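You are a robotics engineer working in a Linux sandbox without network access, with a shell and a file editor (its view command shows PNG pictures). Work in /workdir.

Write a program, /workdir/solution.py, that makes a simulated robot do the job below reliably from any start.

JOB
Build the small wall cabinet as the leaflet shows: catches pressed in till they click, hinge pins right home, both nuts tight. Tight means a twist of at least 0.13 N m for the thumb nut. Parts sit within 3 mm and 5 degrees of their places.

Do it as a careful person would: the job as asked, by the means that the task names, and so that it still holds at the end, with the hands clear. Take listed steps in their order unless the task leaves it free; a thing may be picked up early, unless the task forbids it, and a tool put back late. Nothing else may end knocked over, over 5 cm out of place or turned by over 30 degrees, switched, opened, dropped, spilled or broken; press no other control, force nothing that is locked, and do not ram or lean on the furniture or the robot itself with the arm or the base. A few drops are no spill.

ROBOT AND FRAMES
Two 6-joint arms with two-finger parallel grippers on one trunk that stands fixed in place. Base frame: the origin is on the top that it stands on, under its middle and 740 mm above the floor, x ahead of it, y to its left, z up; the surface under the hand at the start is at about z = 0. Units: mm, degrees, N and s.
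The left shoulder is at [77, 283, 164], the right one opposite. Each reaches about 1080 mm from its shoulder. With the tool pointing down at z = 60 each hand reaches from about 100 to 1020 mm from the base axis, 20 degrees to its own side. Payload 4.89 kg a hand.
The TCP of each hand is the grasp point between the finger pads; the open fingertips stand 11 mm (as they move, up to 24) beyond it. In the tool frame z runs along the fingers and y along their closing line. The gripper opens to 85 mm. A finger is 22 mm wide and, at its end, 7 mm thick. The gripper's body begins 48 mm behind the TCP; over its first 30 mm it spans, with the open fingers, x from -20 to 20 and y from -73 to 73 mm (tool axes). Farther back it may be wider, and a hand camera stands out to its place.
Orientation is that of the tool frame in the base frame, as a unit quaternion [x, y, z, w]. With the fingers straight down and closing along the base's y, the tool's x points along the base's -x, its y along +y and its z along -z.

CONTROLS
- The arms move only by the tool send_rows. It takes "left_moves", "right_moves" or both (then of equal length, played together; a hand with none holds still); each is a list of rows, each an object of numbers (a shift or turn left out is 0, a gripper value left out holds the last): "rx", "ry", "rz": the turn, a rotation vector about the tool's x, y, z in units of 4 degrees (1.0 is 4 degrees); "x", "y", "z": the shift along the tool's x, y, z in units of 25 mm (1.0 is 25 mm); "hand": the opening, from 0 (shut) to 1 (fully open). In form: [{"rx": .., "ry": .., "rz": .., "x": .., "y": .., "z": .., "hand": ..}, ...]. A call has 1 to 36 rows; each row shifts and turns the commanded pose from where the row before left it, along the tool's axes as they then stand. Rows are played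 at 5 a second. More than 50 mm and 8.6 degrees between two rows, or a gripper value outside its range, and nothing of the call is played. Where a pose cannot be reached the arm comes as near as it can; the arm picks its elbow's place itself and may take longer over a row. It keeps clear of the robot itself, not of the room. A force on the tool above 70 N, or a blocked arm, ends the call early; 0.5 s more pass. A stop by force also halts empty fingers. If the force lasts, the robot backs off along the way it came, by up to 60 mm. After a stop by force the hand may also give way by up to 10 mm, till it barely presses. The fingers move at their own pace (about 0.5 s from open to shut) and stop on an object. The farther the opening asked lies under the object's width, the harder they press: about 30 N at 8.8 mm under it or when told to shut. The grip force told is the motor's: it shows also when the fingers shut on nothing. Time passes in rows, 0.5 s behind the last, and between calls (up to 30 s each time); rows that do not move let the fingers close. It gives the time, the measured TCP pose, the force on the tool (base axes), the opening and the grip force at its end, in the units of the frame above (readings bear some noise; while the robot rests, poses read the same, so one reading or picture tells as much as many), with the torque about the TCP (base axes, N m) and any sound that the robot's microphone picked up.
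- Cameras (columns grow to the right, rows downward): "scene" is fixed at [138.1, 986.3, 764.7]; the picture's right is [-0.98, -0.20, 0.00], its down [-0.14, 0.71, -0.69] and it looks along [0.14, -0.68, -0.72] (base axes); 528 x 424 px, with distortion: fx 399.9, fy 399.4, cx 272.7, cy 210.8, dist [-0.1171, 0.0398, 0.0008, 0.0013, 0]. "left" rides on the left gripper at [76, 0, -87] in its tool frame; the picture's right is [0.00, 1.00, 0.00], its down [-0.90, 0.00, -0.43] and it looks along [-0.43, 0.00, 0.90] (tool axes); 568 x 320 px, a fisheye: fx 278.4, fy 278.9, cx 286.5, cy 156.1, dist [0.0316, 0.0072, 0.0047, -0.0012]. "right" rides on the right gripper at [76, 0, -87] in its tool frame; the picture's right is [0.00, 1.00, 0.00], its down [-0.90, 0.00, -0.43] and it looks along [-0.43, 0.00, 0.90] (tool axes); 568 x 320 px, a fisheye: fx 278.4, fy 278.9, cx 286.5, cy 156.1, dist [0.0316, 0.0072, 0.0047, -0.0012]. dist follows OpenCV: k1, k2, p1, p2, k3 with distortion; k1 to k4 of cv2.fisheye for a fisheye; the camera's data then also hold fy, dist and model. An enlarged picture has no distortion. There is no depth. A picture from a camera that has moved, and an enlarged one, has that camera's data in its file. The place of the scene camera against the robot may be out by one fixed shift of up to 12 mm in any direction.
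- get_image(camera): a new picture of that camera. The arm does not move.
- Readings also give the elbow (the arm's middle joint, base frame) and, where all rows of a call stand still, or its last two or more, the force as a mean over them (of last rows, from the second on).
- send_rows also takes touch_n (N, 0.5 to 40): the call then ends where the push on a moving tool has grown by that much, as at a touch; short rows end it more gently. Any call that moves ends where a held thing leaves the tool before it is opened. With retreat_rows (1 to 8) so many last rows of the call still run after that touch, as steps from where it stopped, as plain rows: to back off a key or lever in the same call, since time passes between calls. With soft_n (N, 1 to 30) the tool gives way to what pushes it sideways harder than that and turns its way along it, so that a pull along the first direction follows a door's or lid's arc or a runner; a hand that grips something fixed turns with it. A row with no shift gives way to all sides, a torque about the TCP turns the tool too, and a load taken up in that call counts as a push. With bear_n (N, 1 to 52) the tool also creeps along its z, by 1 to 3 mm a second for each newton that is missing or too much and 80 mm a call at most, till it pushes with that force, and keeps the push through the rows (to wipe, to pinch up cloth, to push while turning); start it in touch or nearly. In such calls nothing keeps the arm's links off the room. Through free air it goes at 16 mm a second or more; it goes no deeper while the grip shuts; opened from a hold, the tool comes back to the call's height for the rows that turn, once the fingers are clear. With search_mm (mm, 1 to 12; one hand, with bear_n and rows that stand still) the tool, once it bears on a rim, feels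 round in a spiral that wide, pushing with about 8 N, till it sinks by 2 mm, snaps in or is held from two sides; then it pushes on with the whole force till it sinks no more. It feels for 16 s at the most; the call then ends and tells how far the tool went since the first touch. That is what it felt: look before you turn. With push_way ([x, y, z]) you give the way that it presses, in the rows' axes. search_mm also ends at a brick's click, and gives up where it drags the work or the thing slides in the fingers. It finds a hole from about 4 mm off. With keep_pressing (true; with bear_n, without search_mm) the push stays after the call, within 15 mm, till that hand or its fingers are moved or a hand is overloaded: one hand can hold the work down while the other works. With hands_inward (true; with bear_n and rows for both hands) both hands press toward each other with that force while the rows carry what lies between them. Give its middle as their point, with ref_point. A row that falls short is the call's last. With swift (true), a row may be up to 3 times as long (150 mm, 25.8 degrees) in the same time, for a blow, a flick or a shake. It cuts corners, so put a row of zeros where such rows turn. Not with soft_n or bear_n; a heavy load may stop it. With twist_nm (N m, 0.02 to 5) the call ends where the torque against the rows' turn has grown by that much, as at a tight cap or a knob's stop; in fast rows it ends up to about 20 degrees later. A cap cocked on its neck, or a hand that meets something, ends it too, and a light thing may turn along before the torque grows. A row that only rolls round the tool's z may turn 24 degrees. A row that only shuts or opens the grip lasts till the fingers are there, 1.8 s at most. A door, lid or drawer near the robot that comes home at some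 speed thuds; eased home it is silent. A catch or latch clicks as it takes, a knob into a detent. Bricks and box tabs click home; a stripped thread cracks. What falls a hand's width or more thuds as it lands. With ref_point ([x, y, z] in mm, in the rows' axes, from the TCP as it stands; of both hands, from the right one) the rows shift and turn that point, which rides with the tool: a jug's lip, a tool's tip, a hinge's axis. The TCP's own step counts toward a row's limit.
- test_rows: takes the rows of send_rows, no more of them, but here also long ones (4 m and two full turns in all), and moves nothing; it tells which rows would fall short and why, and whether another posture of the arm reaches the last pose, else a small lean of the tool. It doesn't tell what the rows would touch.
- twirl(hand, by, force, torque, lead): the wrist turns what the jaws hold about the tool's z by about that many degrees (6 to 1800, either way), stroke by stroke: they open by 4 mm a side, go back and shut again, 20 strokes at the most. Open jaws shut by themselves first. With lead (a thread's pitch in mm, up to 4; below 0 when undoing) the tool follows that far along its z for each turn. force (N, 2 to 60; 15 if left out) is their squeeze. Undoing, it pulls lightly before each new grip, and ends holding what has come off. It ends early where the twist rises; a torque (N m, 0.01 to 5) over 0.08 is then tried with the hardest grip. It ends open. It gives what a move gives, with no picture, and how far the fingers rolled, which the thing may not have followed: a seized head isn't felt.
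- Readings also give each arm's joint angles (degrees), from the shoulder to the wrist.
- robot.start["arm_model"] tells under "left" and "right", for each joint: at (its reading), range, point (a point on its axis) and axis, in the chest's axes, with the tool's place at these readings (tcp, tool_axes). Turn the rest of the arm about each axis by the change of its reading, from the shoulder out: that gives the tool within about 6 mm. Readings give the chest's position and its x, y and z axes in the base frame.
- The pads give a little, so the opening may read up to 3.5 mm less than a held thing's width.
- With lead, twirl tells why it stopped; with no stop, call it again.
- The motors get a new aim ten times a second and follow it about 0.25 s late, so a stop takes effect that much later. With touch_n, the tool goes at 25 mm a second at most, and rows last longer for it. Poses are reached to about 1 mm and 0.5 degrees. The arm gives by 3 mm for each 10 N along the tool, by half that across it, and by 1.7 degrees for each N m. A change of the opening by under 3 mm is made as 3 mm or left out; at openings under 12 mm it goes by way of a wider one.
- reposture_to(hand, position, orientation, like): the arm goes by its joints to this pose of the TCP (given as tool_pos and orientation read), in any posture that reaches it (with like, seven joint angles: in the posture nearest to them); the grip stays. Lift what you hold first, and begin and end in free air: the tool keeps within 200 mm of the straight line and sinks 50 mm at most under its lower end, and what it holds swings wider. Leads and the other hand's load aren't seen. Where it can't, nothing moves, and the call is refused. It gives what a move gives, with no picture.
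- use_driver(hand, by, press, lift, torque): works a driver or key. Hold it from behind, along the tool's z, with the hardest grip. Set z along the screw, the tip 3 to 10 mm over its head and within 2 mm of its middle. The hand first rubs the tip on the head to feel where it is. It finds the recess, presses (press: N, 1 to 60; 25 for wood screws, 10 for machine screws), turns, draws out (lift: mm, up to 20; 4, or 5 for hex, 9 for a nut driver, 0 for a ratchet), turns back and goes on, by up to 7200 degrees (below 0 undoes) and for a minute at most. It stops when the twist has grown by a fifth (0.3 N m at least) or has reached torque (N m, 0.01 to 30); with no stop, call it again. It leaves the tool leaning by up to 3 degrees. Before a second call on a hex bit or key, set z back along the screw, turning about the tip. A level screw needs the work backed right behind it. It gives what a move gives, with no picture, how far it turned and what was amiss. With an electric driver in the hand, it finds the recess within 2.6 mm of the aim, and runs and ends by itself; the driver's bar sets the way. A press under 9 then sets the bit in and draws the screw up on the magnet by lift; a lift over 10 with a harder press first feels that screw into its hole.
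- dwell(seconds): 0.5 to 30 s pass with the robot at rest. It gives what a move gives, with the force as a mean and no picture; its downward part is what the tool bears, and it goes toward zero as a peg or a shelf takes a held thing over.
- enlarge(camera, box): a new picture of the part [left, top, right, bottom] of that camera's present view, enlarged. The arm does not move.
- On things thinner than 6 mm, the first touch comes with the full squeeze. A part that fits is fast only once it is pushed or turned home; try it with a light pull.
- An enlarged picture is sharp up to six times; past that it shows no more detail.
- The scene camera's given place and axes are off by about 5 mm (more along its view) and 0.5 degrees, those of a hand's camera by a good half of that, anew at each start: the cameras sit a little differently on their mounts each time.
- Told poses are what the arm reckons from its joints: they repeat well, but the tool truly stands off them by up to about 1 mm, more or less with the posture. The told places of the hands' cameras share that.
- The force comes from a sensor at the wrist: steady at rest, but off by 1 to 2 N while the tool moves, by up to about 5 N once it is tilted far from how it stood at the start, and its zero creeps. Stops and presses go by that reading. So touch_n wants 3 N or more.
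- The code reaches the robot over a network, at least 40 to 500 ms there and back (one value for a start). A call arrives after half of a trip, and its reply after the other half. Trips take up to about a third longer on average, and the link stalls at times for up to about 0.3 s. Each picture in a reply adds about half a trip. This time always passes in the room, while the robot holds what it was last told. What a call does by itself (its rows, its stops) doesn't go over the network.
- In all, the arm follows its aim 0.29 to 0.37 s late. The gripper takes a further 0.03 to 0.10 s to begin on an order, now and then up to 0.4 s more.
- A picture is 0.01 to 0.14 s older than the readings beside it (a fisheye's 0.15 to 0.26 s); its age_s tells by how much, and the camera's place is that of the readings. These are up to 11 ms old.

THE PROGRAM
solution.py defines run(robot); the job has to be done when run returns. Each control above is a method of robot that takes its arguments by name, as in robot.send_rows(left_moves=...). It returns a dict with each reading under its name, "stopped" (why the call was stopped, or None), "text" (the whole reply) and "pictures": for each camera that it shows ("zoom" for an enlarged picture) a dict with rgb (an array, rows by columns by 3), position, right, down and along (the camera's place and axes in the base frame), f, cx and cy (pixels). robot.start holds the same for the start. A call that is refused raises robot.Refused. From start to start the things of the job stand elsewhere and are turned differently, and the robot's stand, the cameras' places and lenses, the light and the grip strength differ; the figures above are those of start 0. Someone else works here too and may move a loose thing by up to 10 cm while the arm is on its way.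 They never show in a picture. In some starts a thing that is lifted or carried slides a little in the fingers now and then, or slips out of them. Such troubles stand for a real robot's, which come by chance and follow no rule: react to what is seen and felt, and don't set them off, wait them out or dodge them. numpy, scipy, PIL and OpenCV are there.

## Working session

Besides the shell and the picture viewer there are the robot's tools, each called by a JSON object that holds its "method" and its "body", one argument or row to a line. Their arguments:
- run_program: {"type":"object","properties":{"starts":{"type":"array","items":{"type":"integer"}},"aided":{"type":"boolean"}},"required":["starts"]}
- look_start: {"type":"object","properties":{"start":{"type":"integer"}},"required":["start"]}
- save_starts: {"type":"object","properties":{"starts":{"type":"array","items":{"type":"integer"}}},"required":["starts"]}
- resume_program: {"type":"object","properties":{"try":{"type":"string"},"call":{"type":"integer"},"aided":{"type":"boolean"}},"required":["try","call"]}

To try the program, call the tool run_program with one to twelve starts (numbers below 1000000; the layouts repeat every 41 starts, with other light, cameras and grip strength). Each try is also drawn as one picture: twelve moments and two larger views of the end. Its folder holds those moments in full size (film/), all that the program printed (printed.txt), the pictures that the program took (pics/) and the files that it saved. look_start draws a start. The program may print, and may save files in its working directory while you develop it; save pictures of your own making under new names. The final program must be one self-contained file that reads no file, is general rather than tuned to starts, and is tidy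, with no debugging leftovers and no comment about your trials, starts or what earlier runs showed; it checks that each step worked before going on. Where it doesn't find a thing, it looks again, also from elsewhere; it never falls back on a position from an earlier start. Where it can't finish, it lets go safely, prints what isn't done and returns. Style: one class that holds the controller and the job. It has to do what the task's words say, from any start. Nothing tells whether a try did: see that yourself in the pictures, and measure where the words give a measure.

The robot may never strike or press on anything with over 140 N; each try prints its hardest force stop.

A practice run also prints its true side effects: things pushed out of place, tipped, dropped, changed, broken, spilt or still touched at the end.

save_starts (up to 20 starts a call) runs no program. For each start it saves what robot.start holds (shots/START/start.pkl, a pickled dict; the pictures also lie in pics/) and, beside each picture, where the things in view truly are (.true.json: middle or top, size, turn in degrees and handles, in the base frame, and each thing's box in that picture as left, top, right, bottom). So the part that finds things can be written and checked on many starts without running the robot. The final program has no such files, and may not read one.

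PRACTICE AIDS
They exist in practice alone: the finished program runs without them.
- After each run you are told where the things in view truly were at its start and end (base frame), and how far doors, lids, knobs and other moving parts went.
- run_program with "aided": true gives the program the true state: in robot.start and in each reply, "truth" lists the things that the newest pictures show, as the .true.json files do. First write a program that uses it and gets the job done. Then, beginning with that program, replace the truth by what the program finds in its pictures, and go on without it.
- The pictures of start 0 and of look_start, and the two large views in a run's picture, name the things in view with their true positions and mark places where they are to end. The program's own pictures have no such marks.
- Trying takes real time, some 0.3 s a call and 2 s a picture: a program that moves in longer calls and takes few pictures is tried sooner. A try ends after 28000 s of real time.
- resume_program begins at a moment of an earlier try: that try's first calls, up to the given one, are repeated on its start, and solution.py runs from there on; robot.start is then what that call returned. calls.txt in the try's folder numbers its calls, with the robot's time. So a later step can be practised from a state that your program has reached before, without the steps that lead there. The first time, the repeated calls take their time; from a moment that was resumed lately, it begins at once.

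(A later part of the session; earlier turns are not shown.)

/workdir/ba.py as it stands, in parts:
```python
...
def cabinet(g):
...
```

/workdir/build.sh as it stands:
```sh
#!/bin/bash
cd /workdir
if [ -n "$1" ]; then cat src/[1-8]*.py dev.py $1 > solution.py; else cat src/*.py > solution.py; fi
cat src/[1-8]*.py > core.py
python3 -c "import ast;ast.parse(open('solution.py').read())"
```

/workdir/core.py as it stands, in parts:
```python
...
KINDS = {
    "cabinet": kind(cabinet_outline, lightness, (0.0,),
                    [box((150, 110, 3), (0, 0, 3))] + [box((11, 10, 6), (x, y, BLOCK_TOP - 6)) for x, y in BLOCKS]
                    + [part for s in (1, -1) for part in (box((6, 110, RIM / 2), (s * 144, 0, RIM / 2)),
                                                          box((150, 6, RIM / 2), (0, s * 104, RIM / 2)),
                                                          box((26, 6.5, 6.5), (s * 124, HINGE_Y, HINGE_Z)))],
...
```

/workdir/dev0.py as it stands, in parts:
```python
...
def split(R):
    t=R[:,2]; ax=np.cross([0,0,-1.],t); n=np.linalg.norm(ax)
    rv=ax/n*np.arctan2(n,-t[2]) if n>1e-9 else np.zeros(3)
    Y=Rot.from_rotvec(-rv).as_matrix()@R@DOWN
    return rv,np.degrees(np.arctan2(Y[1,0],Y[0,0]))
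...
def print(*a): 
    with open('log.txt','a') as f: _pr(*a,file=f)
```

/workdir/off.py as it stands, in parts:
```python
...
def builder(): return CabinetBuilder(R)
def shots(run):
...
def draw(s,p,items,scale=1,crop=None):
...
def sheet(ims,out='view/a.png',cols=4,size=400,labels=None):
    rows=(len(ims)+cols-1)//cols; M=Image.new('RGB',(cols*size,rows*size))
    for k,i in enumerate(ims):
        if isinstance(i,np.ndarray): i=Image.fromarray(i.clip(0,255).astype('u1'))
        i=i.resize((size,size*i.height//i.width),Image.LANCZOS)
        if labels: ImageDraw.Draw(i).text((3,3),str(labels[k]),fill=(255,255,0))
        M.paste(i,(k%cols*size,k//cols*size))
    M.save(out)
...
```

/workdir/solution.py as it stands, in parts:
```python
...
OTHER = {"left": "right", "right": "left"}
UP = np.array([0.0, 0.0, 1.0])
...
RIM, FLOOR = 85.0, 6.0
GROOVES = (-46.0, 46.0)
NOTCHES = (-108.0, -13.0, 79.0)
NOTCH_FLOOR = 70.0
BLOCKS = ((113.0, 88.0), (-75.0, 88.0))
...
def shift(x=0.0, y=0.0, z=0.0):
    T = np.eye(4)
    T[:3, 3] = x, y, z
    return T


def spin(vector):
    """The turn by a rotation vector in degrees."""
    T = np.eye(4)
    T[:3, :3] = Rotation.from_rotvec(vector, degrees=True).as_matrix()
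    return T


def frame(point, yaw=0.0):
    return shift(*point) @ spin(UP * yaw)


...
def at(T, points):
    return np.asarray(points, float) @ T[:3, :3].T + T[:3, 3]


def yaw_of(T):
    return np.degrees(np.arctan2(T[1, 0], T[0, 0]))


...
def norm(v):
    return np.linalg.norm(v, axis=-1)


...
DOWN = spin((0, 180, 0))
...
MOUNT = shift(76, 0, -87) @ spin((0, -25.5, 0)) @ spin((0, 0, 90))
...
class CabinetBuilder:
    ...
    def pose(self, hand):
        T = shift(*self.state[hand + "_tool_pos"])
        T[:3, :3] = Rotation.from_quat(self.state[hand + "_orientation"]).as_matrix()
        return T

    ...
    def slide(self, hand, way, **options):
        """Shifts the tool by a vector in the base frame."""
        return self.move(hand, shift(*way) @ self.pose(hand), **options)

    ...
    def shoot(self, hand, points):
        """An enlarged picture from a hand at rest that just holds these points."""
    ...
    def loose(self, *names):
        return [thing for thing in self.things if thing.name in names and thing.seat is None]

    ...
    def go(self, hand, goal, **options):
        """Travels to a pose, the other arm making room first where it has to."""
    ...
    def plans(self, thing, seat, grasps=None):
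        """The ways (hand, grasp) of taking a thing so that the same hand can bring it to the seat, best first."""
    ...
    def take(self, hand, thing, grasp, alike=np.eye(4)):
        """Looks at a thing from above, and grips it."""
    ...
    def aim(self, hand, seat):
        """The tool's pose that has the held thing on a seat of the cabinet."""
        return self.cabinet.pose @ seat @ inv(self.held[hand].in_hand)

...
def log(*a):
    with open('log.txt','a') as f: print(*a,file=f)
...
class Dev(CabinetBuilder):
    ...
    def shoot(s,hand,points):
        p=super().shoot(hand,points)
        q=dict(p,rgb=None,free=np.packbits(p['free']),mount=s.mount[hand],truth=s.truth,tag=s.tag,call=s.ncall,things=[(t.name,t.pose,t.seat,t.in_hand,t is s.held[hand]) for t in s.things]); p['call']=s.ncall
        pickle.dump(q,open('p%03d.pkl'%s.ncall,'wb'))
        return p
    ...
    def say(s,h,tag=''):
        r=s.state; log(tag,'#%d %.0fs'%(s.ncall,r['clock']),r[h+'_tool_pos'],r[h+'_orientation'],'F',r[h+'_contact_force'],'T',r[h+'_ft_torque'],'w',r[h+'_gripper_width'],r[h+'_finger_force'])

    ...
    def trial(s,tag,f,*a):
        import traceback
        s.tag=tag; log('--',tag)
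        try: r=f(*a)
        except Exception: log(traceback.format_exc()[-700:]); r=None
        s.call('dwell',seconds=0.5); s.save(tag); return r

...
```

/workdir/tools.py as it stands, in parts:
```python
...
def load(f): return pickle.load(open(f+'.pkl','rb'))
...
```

```bash
cd /workdir && cat > mkexp.py <<'EOF'
"""mkexp.py body.py [start ...| state.pkl] : builds solution.py with known things (by start) or a saved state"""
import sys,pickle,base64,subprocess,glob
head=''
if sys.argv[2:] and sys.argv[2].endswith('.pkl'):
    head='\nBLOB=%r\n'%base64.b64encode(open(sys.argv[2],'rb').read())
    print('resume at call',pickle.load(open(sys.argv[2],'rb'))['ncall'])
elif sys.argv[2:]:
    d={n:(pickle.load(open('shots/%s/start.pkl'%n,'rb'))['left_tool_pos'],pickle.load(open(sorted(glob.glob('runs/*_start%s/things.pkl'%n))[-1],'rb'))) for n in sys.argv[2:]}
    head='''
import base64
STOCK=pickle.loads(base64.b64decode(%r))
def stocked(robot):
    s=Dev(robot); n=min(STOCK,key=lambda n:norm(np.array(STOCK[n][0])-robot.start['left_tool_pos']))
    s.things=STOCK[n][1]; s.cabinet,=s.loose('cabinet'); s.door,=s.loose('door'); return s,int(n)
'''%base64.b64encode(pickle.dumps(d))
open('exp.py','w').write(head+open(sys.argv[1]).read()); subprocess.run(['./build.sh','exp.py'])
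EOF
cat > e1.py <<'EOF'

def door_try(s):
    seat=frame((0,0,RIM))
    log([(h,np.round(g[:3,3]),round(yaw_of(g))) for h,g,a in s.plans(s.door,s.cabinet.pose@seat)])
    h,g,a=s.plans(s.door,s.cabinet.pose@seat)[0]
    s.take(h,s.door,g,a)
    pts=lambda: at(s.pose(h)@MOUNT,[(-1.3,-1.5,1),(1.3,.7,1)])
    s.shoot(h,pts())
    for dz in (3,3,4,10,30):
        s.slide(h,UP*dz,step=2,rest=3); s.say(h,'lift')
    s.shoot(h,pts())
    s.slide(h,UP*60,step=10,rest=3); s.say(h,'lift')
    log(s.go(h,shift(z=30)@s.aim(h,seat),step=20,turn=3,rest=6)); s.say(h,'over')
    s.shoot(h,pts())
    o=OTHER[h]
    log(s.go(o,s.cabinet.pose@frame((60,-230,200),130)@spin((0,-15,0))@DOWN))
    s.shoot(o,at(s.cabinet.pose,[(x,y,z) for x in(-160,160) for y in(-125,0) for z in(60,130)]))
def run(robot):
    s,n=stocked(robot)
    if n==12:
        s.trial('catch',s.set_catch,s.loose('standing catch')[0],BLOCKS[0])
        for i,x in enumerate(GROOVES): s.trial('shelf%d'%i,s.set_in,s.loose('shelf')[0],frame((x,0,FLOOR+36),90),RIM-FLOOR)
        s.trial('divider',s.set_in,s.loose('divider')[0],frame((0,0,FLOOR+29)),RIM-FLOOR)
        s.trial('rail',s.set_in,s.loose('rail')[0],frame((NOTCHES[0],0,NOTCH_FLOOR+4),90),RIM-NOTCH_FLOOR)
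    else:
        s.trial('door',door_try,s)
EOF
python3 mkexp.py e1.py 12 13; cat > t2.py <<'EOF'
from off import *
import time
s=builder(); s.things=pickle.load(open('runs/012_start12/things.pkl','rb')); s.cabinet,=s.loose('cabinet'); s.door,=s.loose('door')
for n,seat in (('standing catch',frame((113,88,74))),('shelf',frame((46,0,42),90)),('divider',frame((0,0,35))),('rail',frame((-108,0,74),90)),('door',frame((0,0,85)))):
    t=time.time(); p=s.plans(s.loose(n)[0],s.cabinet.pose@seat); print(n,len(p),[(h,round(yaw_of(s.loose(n)[0].pose@g@DOWN))) for h,g,a in p[:4]],time.time()-t)
EOF
python3 t2.py
```

```text
standing catch 46 [('left', -87), ('left', -72), ('left', -57), ('left', -42)] 0.23926734924316406
shelf 3 [('right', 20), ('left', 20), ('left', -160)] 0.02755260467529297
divider 3 [('right', 20), ('left', 20), ('left', -160)] 0.025885343551635742
rail 4 [('right', 21), ('left', 21), ('left', -159), ('right', -159)] 0.029962539672851562
door 4 [('left', -8), ('left', 48), ('left', -132), ('left', 172)] 0.04451870918273926
```

{"method": "run_program", "body": {
  "starts": [12,13],
  "aided": true
}}

```text
start 12: the program ran to its end; ended at 186 s after 106 calls; force stops 0; side effects: none; picture: runs/013_start12/film.png
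truly, at the start (base frame, mm): small cabinet middle [408.0, 117.0, 46.0], turned -88.0 degrees; slotted shelf middle [345.0, -192.0, 42.0], turned 20.0 degrees; slotted shelf middle [358.0, -225.0, 42.0], turned 20.0 degrees; long divider middle [333.0, -160.0, 35.0], turned 20.0 degrees; guard rail middle [370.0, -258.0, 22.0], turned -70.0 degrees; guard rail middle [382.0, -291.0, 22.0], turned -70.0 degrees; guard rail middle [394.0, -324.0, 22.0], turned -70.0 degrees; small cabinet door middle [447.0, 510.0, 51.0], turned -160.0 degrees; hinge pin middle [231.0, 285.0, 24.0], turned 17.0 degrees; spacer middle [358.0, 303.0, 10.0], turned 82.0 degrees; hinge pin middle [244.0, -36.0, 24.0], turned 167.0 degrees; spacer middle [168.0, 144.0, 10.0], turned 2.0 degrees; pull bar middle [406.0, -356.0, 22.0], turned 20.0 degrees; magnet catch middle [237.0, 143.0, 12.0], turned -88.0 degrees; thumb nut middle [108.0, 239.0, 9.0], turned 78.0 degrees; magnet catch middle [150.0, 202.0, 7.0], turned 47.0 degrees
truly, at the end (base frame, mm): small cabinet middle [407.0, 117.0, 46.0], turned -88.0 degrees; slotted shelf middle [412.0, 164.0, 42.0], turned 2.0 degrees; slotted shelf middle [415.0, 72.0, 42.0], turned 2.0 degrees; long divider middle [414.0, 117.0, 35.0], turned -88.0 degrees; guard rail middle [370.0, -258.0, 22.0], turned -70.0 degrees; guard rail middle [382.0, -291.0, 22.0], turned -70.0 degrees; guard rail middle [394.0, -324.0, 22.0], turned -70.0 degrees; small cabinet door middle [447.0, 510.0, 51.0], turned -160.0 degrees; hinge pin middle [231.0, 285.0, 24.0], turned 17.0 degrees; spacer middle [358.0, 303.0, 10.0], turned 82.0 degrees; hinge pin middle [244.0, -36.0, 24.0], turned 167.0 degrees; spacer middle [168.0, 144.0, 10.0], turned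 2.0 degrees; pull bar middle [406.0, -356.0, 22.0], turned 20.0 degrees; magnet catch middle [505.0, 7.0, 73.0], turned 0.0 degrees; thumb nut middle [108.0, 239.0, 9.0], turned 78.0 degrees; magnet catch middle [150.0, 202.0, 7.0], turned 47.0 degrees

start 13: the program ran to its end; ended at 63 s after 32 calls; force stops 0; side effects: wc door is still touched; picture: runs/013_start13/film.png
truly, at the start (base frame, mm): small cabinet middle [424.0, 134.0, 46.0], turned -78.0 degrees; slotted shelf middle [418.0, -130.0, 42.0], turned 6.0 degrees; slotted shelf middle [422.0, -165.0, 42.0], turned 6.0 degrees; long divider middle [415.0, -95.0, 35.0], turned 6.0 degrees; guard rail middle [426.0, -200.0, 22.0], turned -84.0 degrees; guard rail middle [430.0, -235.0, 22.0], turned -84.0 degrees; guard rail middle [434.0, -269.0, 22.0], turned -84.0 degrees; small cabinet door middle [344.0, 537.0, 51.0], turned -166.0 degrees; hinge pin middle [227.0, 330.0, 24.0], turned 16.0 degrees; spacer middle [176.0, 82.0, 10.0], turned -30.0 degrees; hinge pin middle [228.0, 9.0, 24.0], turned 165.0 degrees; spacer middle [71.0, 123.0, 10.0], turned 151.0 degrees; pull bar middle [356.0, -355.0, 4.0], turned 0.0 degrees; magnet catch middle [107.0, 196.0, 7.0], turned -68.0 degrees; thumb nut middle [172.0, 335.0, 9.0], turned -16.0 degrees; magnet catch middle [169.0, 211.0, 7.0], turned -29.0 degrees
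truly, at the end (base frame, mm): small cabinet middle [424.0, 134.0, 46.0], turned -78.0 degrees; slotted shelf middle [418.0, -130.0, 42.0], turned 6.0 degrees; slotted shelf middle [422.0, -165.0, 42.0], turned 6.0 degrees; long divider middle [415.0, -95.0, 35.0], turned 6.0 degrees; guard rail middle [426.0, -200.0, 22.0], turned -84.0 degrees; guard rail middle [430.0, -235.0, 22.0], turned -84.0 degrees; guard rail middle [434.0, -269.0, 22.0], turned -84.0 degrees; small cabinet door middle [426.0, 140.0, 134.0], turned -81.0 degrees; hinge pin middle [227.0, 330.0, 24.0], turned 16.0 degrees; spacer middle [176.0, 82.0, 10.0], turned -30.0 degrees; hinge pin middle [228.0, 9.0, 24.0], turned 165.0 degrees; spacer middle [71.0, 123.0, 10.0], turned 151.0 degrees; pull bar middle [356.0, -355.0, 4.0], turned 0.0 degrees; magnet catch middle [107.0, 196.0, 7.0], turned -68.0 degrees; thumb nut middle [172.0, 335.0, 9.0], turned -16.0 degrees; magnet catch middle [169.0, 211.0, 7.0], turned -29.0 degrees
```

```bash
cd /workdir && cut -c1-330 runs/013_start12/log.txt; cut -c1-250 runs/013_start13/log.txt
```

```text
-- catch
#3 cabinet 0.79 0.99 [412.88 116.18  -2.96] -88.43
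#9 mount left 0.95 [-0.48 -1.68 -2.93] [-0.16  0.34  0.07]
#9 cabinet 0.74 0.99 [414.1  116.65  -0.1 ] -88.36
#12 standing catch examine [(0.84, array([236.6, 142. ,  12.3]), np.float64(-86.63), np.float64(0.95))]
#14   settle [ 0.76  0.48 -0.03] [ 0.17 -0.32  0.29]
#15   settle [-0.14 -0.12  0.06] [ 0.08  0.08 -0.19]
  #16 22s send_rows l {'touch_n': 7} [236.5, 144.8, 36.0] F [-0.3, 0.0, -1.1] T [0.0, -0.04, 0.0] w 28.0 | 
#17   grip 14.0 [-0.5  0.2 -1. ] [-0.22 -0.05  0.01]
#22   hole 0.78 0.57 [-0.93  0.7   0.  ]
#22   held 0.53 [ 2.37  0.3  -2.84] [0. 0. 0.]
#23   settle [-0.39 -0.39  0.13] [-0.35  0.22  0.15]
#24   settle [ 0.31 -0.19 -0.14] [ 0.11  0.   -0.42]
#25   settle [-0.19  0.31  0.07] [0.23 0.   0.04]
#26   settle [-0.09  0.11 -0.02] [ 0.23 -0.11  0.15]
  #27 41s send_rows l {'touch_n': 6.0} [503.2, 7.1, 96.8] F [-1.7, 1.4, 3.1] T [-0.09, 0.01, 0.01] w 14.0 | heard: snap
#27   short -0.77
  #28 44s send_rows l {'bear_n': 30} [503.8, 6.8, 95.2] F [-8.2, 5.3, 29.9] T [0.09, 0.11, 0.0] w 14.0 | 
#28   short [-0.6  -0.31  2.37]
  #32 49s dwell r {'seconds': 0.5} [526.7, -193.2, 270.5] F [0.1, 0.1, -0.3] T [0.0, 0.0, 0.0] w 85.3 | 
== catch at call 32, 49 s
-- shelf0
#37 shelf examine [(0.87, array([ 345.8, -192.4,   42. ]), np.float64(20.35), np.float64(1.0)), (0.87, array([ 345.8, -192.4,   42. ]), np.float64(20.35), np.float64(1.0))]
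#39   settle [-0.3  -0.63  0.09] [0.   0.   0.18]
#40   settle [ 0.4   0.07 -0.18] [-0.    0.   -0.39]
  #41 66s send_rows l {'touch_n': 7} [345.7, -192.2, 80.6] F [-0.3, 0.5, -0.5] T [-0.07, -0.05, 0.01] w 22.8 | 
#42   grip 6.0 [-0.5  0.2 -0.7] [ 0.04  0.19 -0.5 ]
#47 cabinet 0.81 0.96 [414.24 116.86   0.34] -88.33
#47   held 0.34 [-0.34 -0.12 -0.12] [ 0.   -0.05  0.08]
#48   settle [0.15 0.36 0.03] [ 0.12 -0.11  0.18]
#49   settle [-0.15 -0.44 -0.03] [ 0.12 -0.11  0.3 ]
#50   settle [0.15 0.26 0.03] [-0.34 -0.35 -0.27]
#51   settle [ 0.05  0.06 -0.03] [-0.01  0.34  0.3 ]
#52   settle [-0.25 -0.04 -0.24] [ 0.11  0.   -0.27]
  #53 90s send_rows l {'touch_n': 6.0} [412.9, 163.1, 80.6] F [-0.8, 0.4, -1.0] T [-0.02, -0.15, 0.0] w 6.0 | 
#53   short -0.41
  #56 95s dwell r {'seconds': 0.5} [306.2, -820.1, 339.3] F [0.2, 0.3, 0.2] T [-0.05, 0.04, 0.0] w 85.3 | 
== shelf0 at call 56, 95 s
-- shelf1
#59 shelf examine [(0.86, array([ 358.1, -225.3,   42.1]), np.float64(20.36), np.float64(1.0)), (0.86, array([ 358.1, -225.3,   42.1]), np.float64(20.36), np.float64(1.0))]
#61   settle [-0.2   0.12 -0.07] [ 0.47 -0.03  0.08]
  #62 106s send_rows l {'touch_n': 7} [358.2, -225.5, 80.8] F [-0.2, 0.1, 0.2] T [-0.01, -0.04, 0.01] w 22.0 | 
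#63   grip 6.0 [-0.4  0.3 -0.1] [-0.03 -0.2  -0.56]
#68 cabinet 0.83 0.97 [414.41 116.91   0.01] -88.32
#68   held 0.34 [-0.02 -0.12 -0.1 ] [ 0.   -0.03  0.07]
#69   settle [0.41 0.27 0.11] [-0.    0.11 -0.04]
#70   settle [ 0.21 -0.03  0.14] [-0.    0.11 -0.04]
#71   settle [ 0.01 -0.23  0.02] [ 0.24 -0.45  0.07]
#72   settle [-0.19  0.37 -0.1 ] [-0.35  0.34  0.07]
#73   settle [-0.59  0.17 -0.07] [-0.23 -0.23  0.07]
  #74 129s send_rows l {'touch_n': 6.0} [416.5, 71.1, 80.8] F [0.1, 0.9, 0.1] T [-0.08, -0.01, 0.01] w 6.0 | stopped in row 18 (left hand): touch; 
#74   short 0.05
  #77 133s dwell r {'seconds': 0.5} [306.1, -820.1, 339.3] F [-0.4, -0.4, -0.4] T [0.06, -0.04, 0.0] w 85.3 | 
== shelf1 at call 77, 133 s
-- divider
#80 divider examine [(0.86, array([ 333.6, -159.6,   35.2]), np.float64(20.34), np.float64(1.0))]
#82   settle [0.08 0.23 0.05] [0.07 0.25 0.19]
  #83 143s send_rows l {'touch_n': 7} [333.6, -159.6, 66.4] F [-0.4, 0.6, 0.2] T [-0.08, -0.06, 0.02] w 22.0 | 
#84   grip 6.0 [-0.2  0.7  0.4] [ 0.01  0.03 -0.05]
#89 cabinet 0.74 0.95 [413.85 117.32  -0.17] -88.32
#89   held 0.47 [-0.66 -0.01 -0.22] [ 0.   -0.11  0.03]
#90   settle [-0.15 -0.32 -0.02] [0.16 0.   0.06]
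#91   settle [0.15 0.58 0.07] [0.16 0.   0.06]
#92   settle [ 0.45 -0.62  0.1 ] [-0.32 -0.17  0.06]
#93   settle [0.05 0.38 0.01] [-0.16  0.16 -0.43]
#94   settle [ 0.05 -0.12  0.04] [0.16 0.33 0.22]
  #95 167s send_rows l {'touch_n': 6.0} [413.7, 117.3, 66.4] F [0.0, 0.0, 1.1] T [-0.01, -0.09, 0.03] w 6.0 | stopped in row 18 (left hand): touch; 
#95   short 0.34
  #98 172s dwell r {'seconds': 0.5} [306.1, -820.1, 339.3] F [-0.3, -0.1, 0.0] T [0.02, -0.05, 0.0] w 85.3 | 
== divider at call 98, 172 s
-- rail
#101 rail examine [(0.77, array([ 392.2, -324.7,    4. ]), np.float64(20.38), np.float64(0.89)), (0.82, array([ 394.8, -323.9,   22. ]), np.float64(20.41), np.float64(0.59))]
#103   settle [-0.07 -0.39  0.02] [ 0.25 -0.07  0.09]
  #104 183s send_rows l {'touch_n': 7} [392.2, -324.7, 29.9] F [0.0, 0.0, 1.4] T [0.0, -0.06, 0.01] w 22.0 | stopped in row 7 (left hand): touch; 
Traceback (most recent call last):
  File "solution.py", line 1189, in trial
    try: r=f(*a)
           ~^^^^
  File "solution.py", line 1098, in set_in
    hand = self.fetch(thing, seat, 110)
  File "solution.py", line 1042, in fetch
    self.take(hand, thing, grasp, alike)
    ~~~~~~~~~^^^^^^^^^^^^^^^^^^^^^^^^^^^
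  File "solution.py", line 1026, in take
    raise RuntimeError("the fingers met something over the " + thing.name)
RuntimeError: the fingers met something over the rail

  #106 186s dwell r {'seconds': 0.5} [306.0, -820.2, 339.3] F [-0.6, -0.3, -0.1] T [0.05, -0.08, 0.0] w 85.3 | 
== rail at call 106, 186 s
-- door
[('left', array([48., 90., 38.]), -28), ('left', array([-48.,  90.,  38.]), 28), ('left', array([48., 90., 38.]), 152), ('left', array([-48.,  90.,  38.]), -152)]
#3 cabinet 0.8 0.99 [430.05 134.29   0.04] -78.17
#9 mount left 0.92 [0.91 0.95 0.1 ] [-0.36  0.06 -0.03]
#9 cabinet 0.81 0.99 [430.52 135.67   0.46] -78.11
#12 door examine [(0.82, array([346.2, 530.6,  30.4]), np.float64(-166.12), np.float64(0.97)), (0.82, array([346.2, 530.6,  30.4]), np.float64(-166.12), np.float64(0.97))]
#14   settle [ 0.27  0.2  -0.14] [-0.24 -0.09 -0.06]
  #15 23s send_rows l {'touch_n': 7} [321.4, 430.8, 68.6] F [0.2, 0.0, 0.8] T [-0.01, 0.03, 0.02] w 30.4 | 
#16   grip 5.6 [0.7 1.2 1.3] [-0.44 -0.61 -0.24]
lift #18 27s [321.2, 431.2, 71.0] [0.123, 0.992, -0.004, 0.002] F [-0.5, 0.4, -2.0] T [-0.07, -0.1, 0.02] w 5.6 29.7
lift #19 29s [321.3, 431.2, 72.9] [0.123, 0.992, -0.006, 0.002] F [-0.2, 0.3, -2.5] T [-0.26, 0.0, 0.02] w 5.6 29.6
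lift #20 32s [321.4, 430.6, 76.8] [0.123, 0.992, -0.01, 0.001] F [-0.6, -0.7, -3.8] T [-0.32, 0.03, -0.01] w 5.6 29.1
lift #21 34s [321.8, 431.1, 88.4] [0.123, 0.992, -0.005, 0.001] F [-0.3, -0.1, -3.7] T [-0.41, 0.07, 0.0] w 5.6 29.6
lift #22 39s [321.2, 431.2, 118.8] [0.123, 0.992, -0.003, -0.001] F [-0.3, -0.7, -4.3] T [-0.33, 0.08, 0.0] w 5.6 29.6
lift #24 43s [321.3, 430.4, 179.5] [0.123, 0.992, -0.003, -0.001] F [-0.2, 0.6, -3.4] T [-0.51, 0.07, 0.0] w 5.6 29.9
True
over #27 54s [528.8, 108.0, 154.2] [-0.601, 0.799, 0.0, 0.003] F [0.2, -0.5, -3.5] T [-0.08, -0.37, 0.01] w 5.6 29.5
True
  #32 62s dwell r {'seconds': 0.5} [218.5, 29.9, 200.3] F [0.2, -0.3, 0.5] T [0.0, 0.02, 0.02] w 85.1 | 
== door at call 32, 62 s
```

```bash
cd /workdir && cat >> off.py <<'EOF'
def overlay(p,names=None,scale=2):
    s=builder(); s.mount[p['hand']]=p['mount']; items=[]
    for n,pose,seat,in_hand,held in p['things']:
        if KINDS[n].outline and (names is None or n in names): items.append((p['tool']@in_hand if held else pose,KINDS[n].outline,(0,255,0) if held else (255,0,0)))
    return draw(s,p,items,scale)
def pick(run,calls): 
    P={p['call']:p for p in shots(run)}; return [P[c] for c in calls] if calls else list(P.values())
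EOF
cat > show.py <<'EOF'
from off import *
# show.py cols size run:calls ...
ims=[];labs=[]
for a in sys.argv[3:]:
    run,_,c=a.partition(':'); raw=run.endswith('!'); run=glob.glob('runs/'+run.rstrip('!'))[0]
    for p in pick(run,[int(x) for x in c.split(',') if x]): ims.append(p['rgb'] if raw else overlay(p)); labs.append('%s #%d %s'%(run[5:],p['call'],p['tag']))
sheet(ims,cols=int(sys.argv[1]),size=int(sys.argv[2]),labels=labs)
EOF
python3 show.py 4 400 013_start12:12,22,31,37,47,89,101 013_start13:12,17,23,28,31; ls runs/013_start13/p*.pkl
```

```text
runs/013_start13/p003.pkl
runs/013_start13/p006.pkl
runs/013_start13/p009.pkl
runs/013_start13/p012.pkl
runs/013_start13/p017.pkl
runs/013_start13/p023.pkl
runs/013_start13/p028.pkl
runs/013_start13/p031.pklTraceback (most recent call last):
  File "/workdir/show.py", line 6, in <module>
    for p in pick(run,[int(x) for x in c.split(',') if x]): ims.append(p['rgb'] if raw else overlay(p)); labs.append('%s #%d %s'%(run[5:],p['call'],p['tag']))
                                                                                            ~~~~~~~^^^
  File "/workdir/off.py", line 42, in overlay
    return draw(s,p,items,scale)
  File "/workdir/off.py", line 21, in draw
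    Tc=inv(s.camera(p))@T; e=outline(inv(Tc)[:3,3]); P=at(Tc,e[:,:3]); ok=s.in_sight(p,P)
                             ~~~~~~~^^^^^^^^^^^^^^^
  File "/workdir/core.py", line 170, in <lambda>
    return lambda eye: moved(LIE, outline(at(inv(LIE), eye)))
                                  ~~~~~~~^^^^^^^^^^^^^^^^^^^
  File "/workdir/core.py", line 212, in pin_outline
    return np.vstack([flanks(eye, 6, -33.5, -16.5, -1), flanks(eye, 2.5, -12, 29, -1), end_arc(eye, 5.4, -35.5, -1, -1),
           ~~~~~~~~~^^^^^^^^^^^^^^^^^^^^^^^^^^^^^^^^^^^^^^^^^^^^^^^^^^^^^^^^^^^^^^^^^^^^^^^^^^^^^^^^^^^^^^^^^^^^^^^^^^^^
                      [edge for edge in end_arc(eye, 6, -15.5, 1, -1, 36) if abs(np.cross(unit(eye), edge[:3])[2]) > 3]])
                      ^^^^^^^^^^^^^^^^^^^^^^^^^^^^^^^^^^^^^^^^^^^^^^^^^^^^^^^^^^^^^^^^^^^^^^^^^^^^^^^^^^^^^^^^^^^^^^^^^^^
    return _nx.concatenate(arrs, 0, dtype=dtype, casting=casting)
           ~~~~~~~~~~~~~~~^^^^^^^^^^^^^^^^^^^^^^^^^^^^^^^^^^^^^^^
ValueError: all the input array dimensions except for the concatenation axis must match exactly, but along dimension 1, the array at index 0 has size 9 and the array at index 3 has size 0
```

View /workdir/view/a.png

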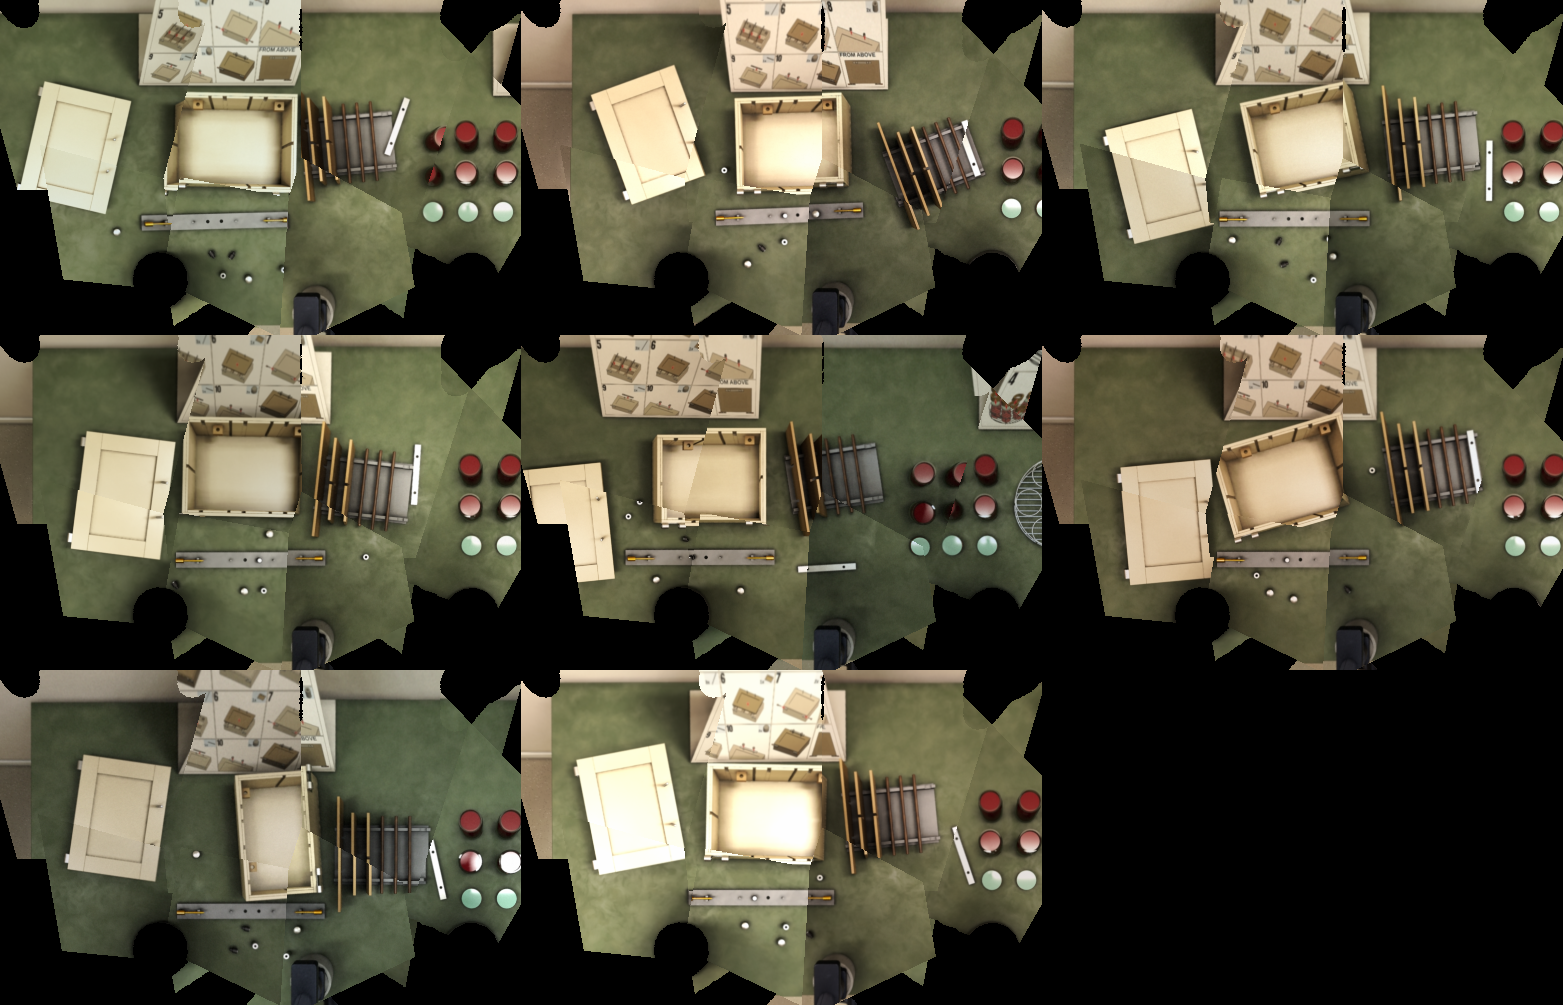

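```bash
cd /workdir && ls && wc -l src/*.py
```

```text
ba.py
build.sh
core.py
dev.py
dev0.py
e1.py
exp.py
mkexp.py
mont.py
mounts.pkl
o1.txt
o2.txt
off.py
pics
runs
shots
show.py
solution.py
src
start0
t.py
t2.py
tools.py
view
x_cam.pkl
x_tool.pkl
   97 src/10_head.py
  244 src/15_shapes.py
  254 src/20_motion.py
   33 src/30_vision.py
  145 src/35_fit.py
  169 src/40_find.py
  150 src/50_handle.py
   47 src/60_job.py
 1139 total
```

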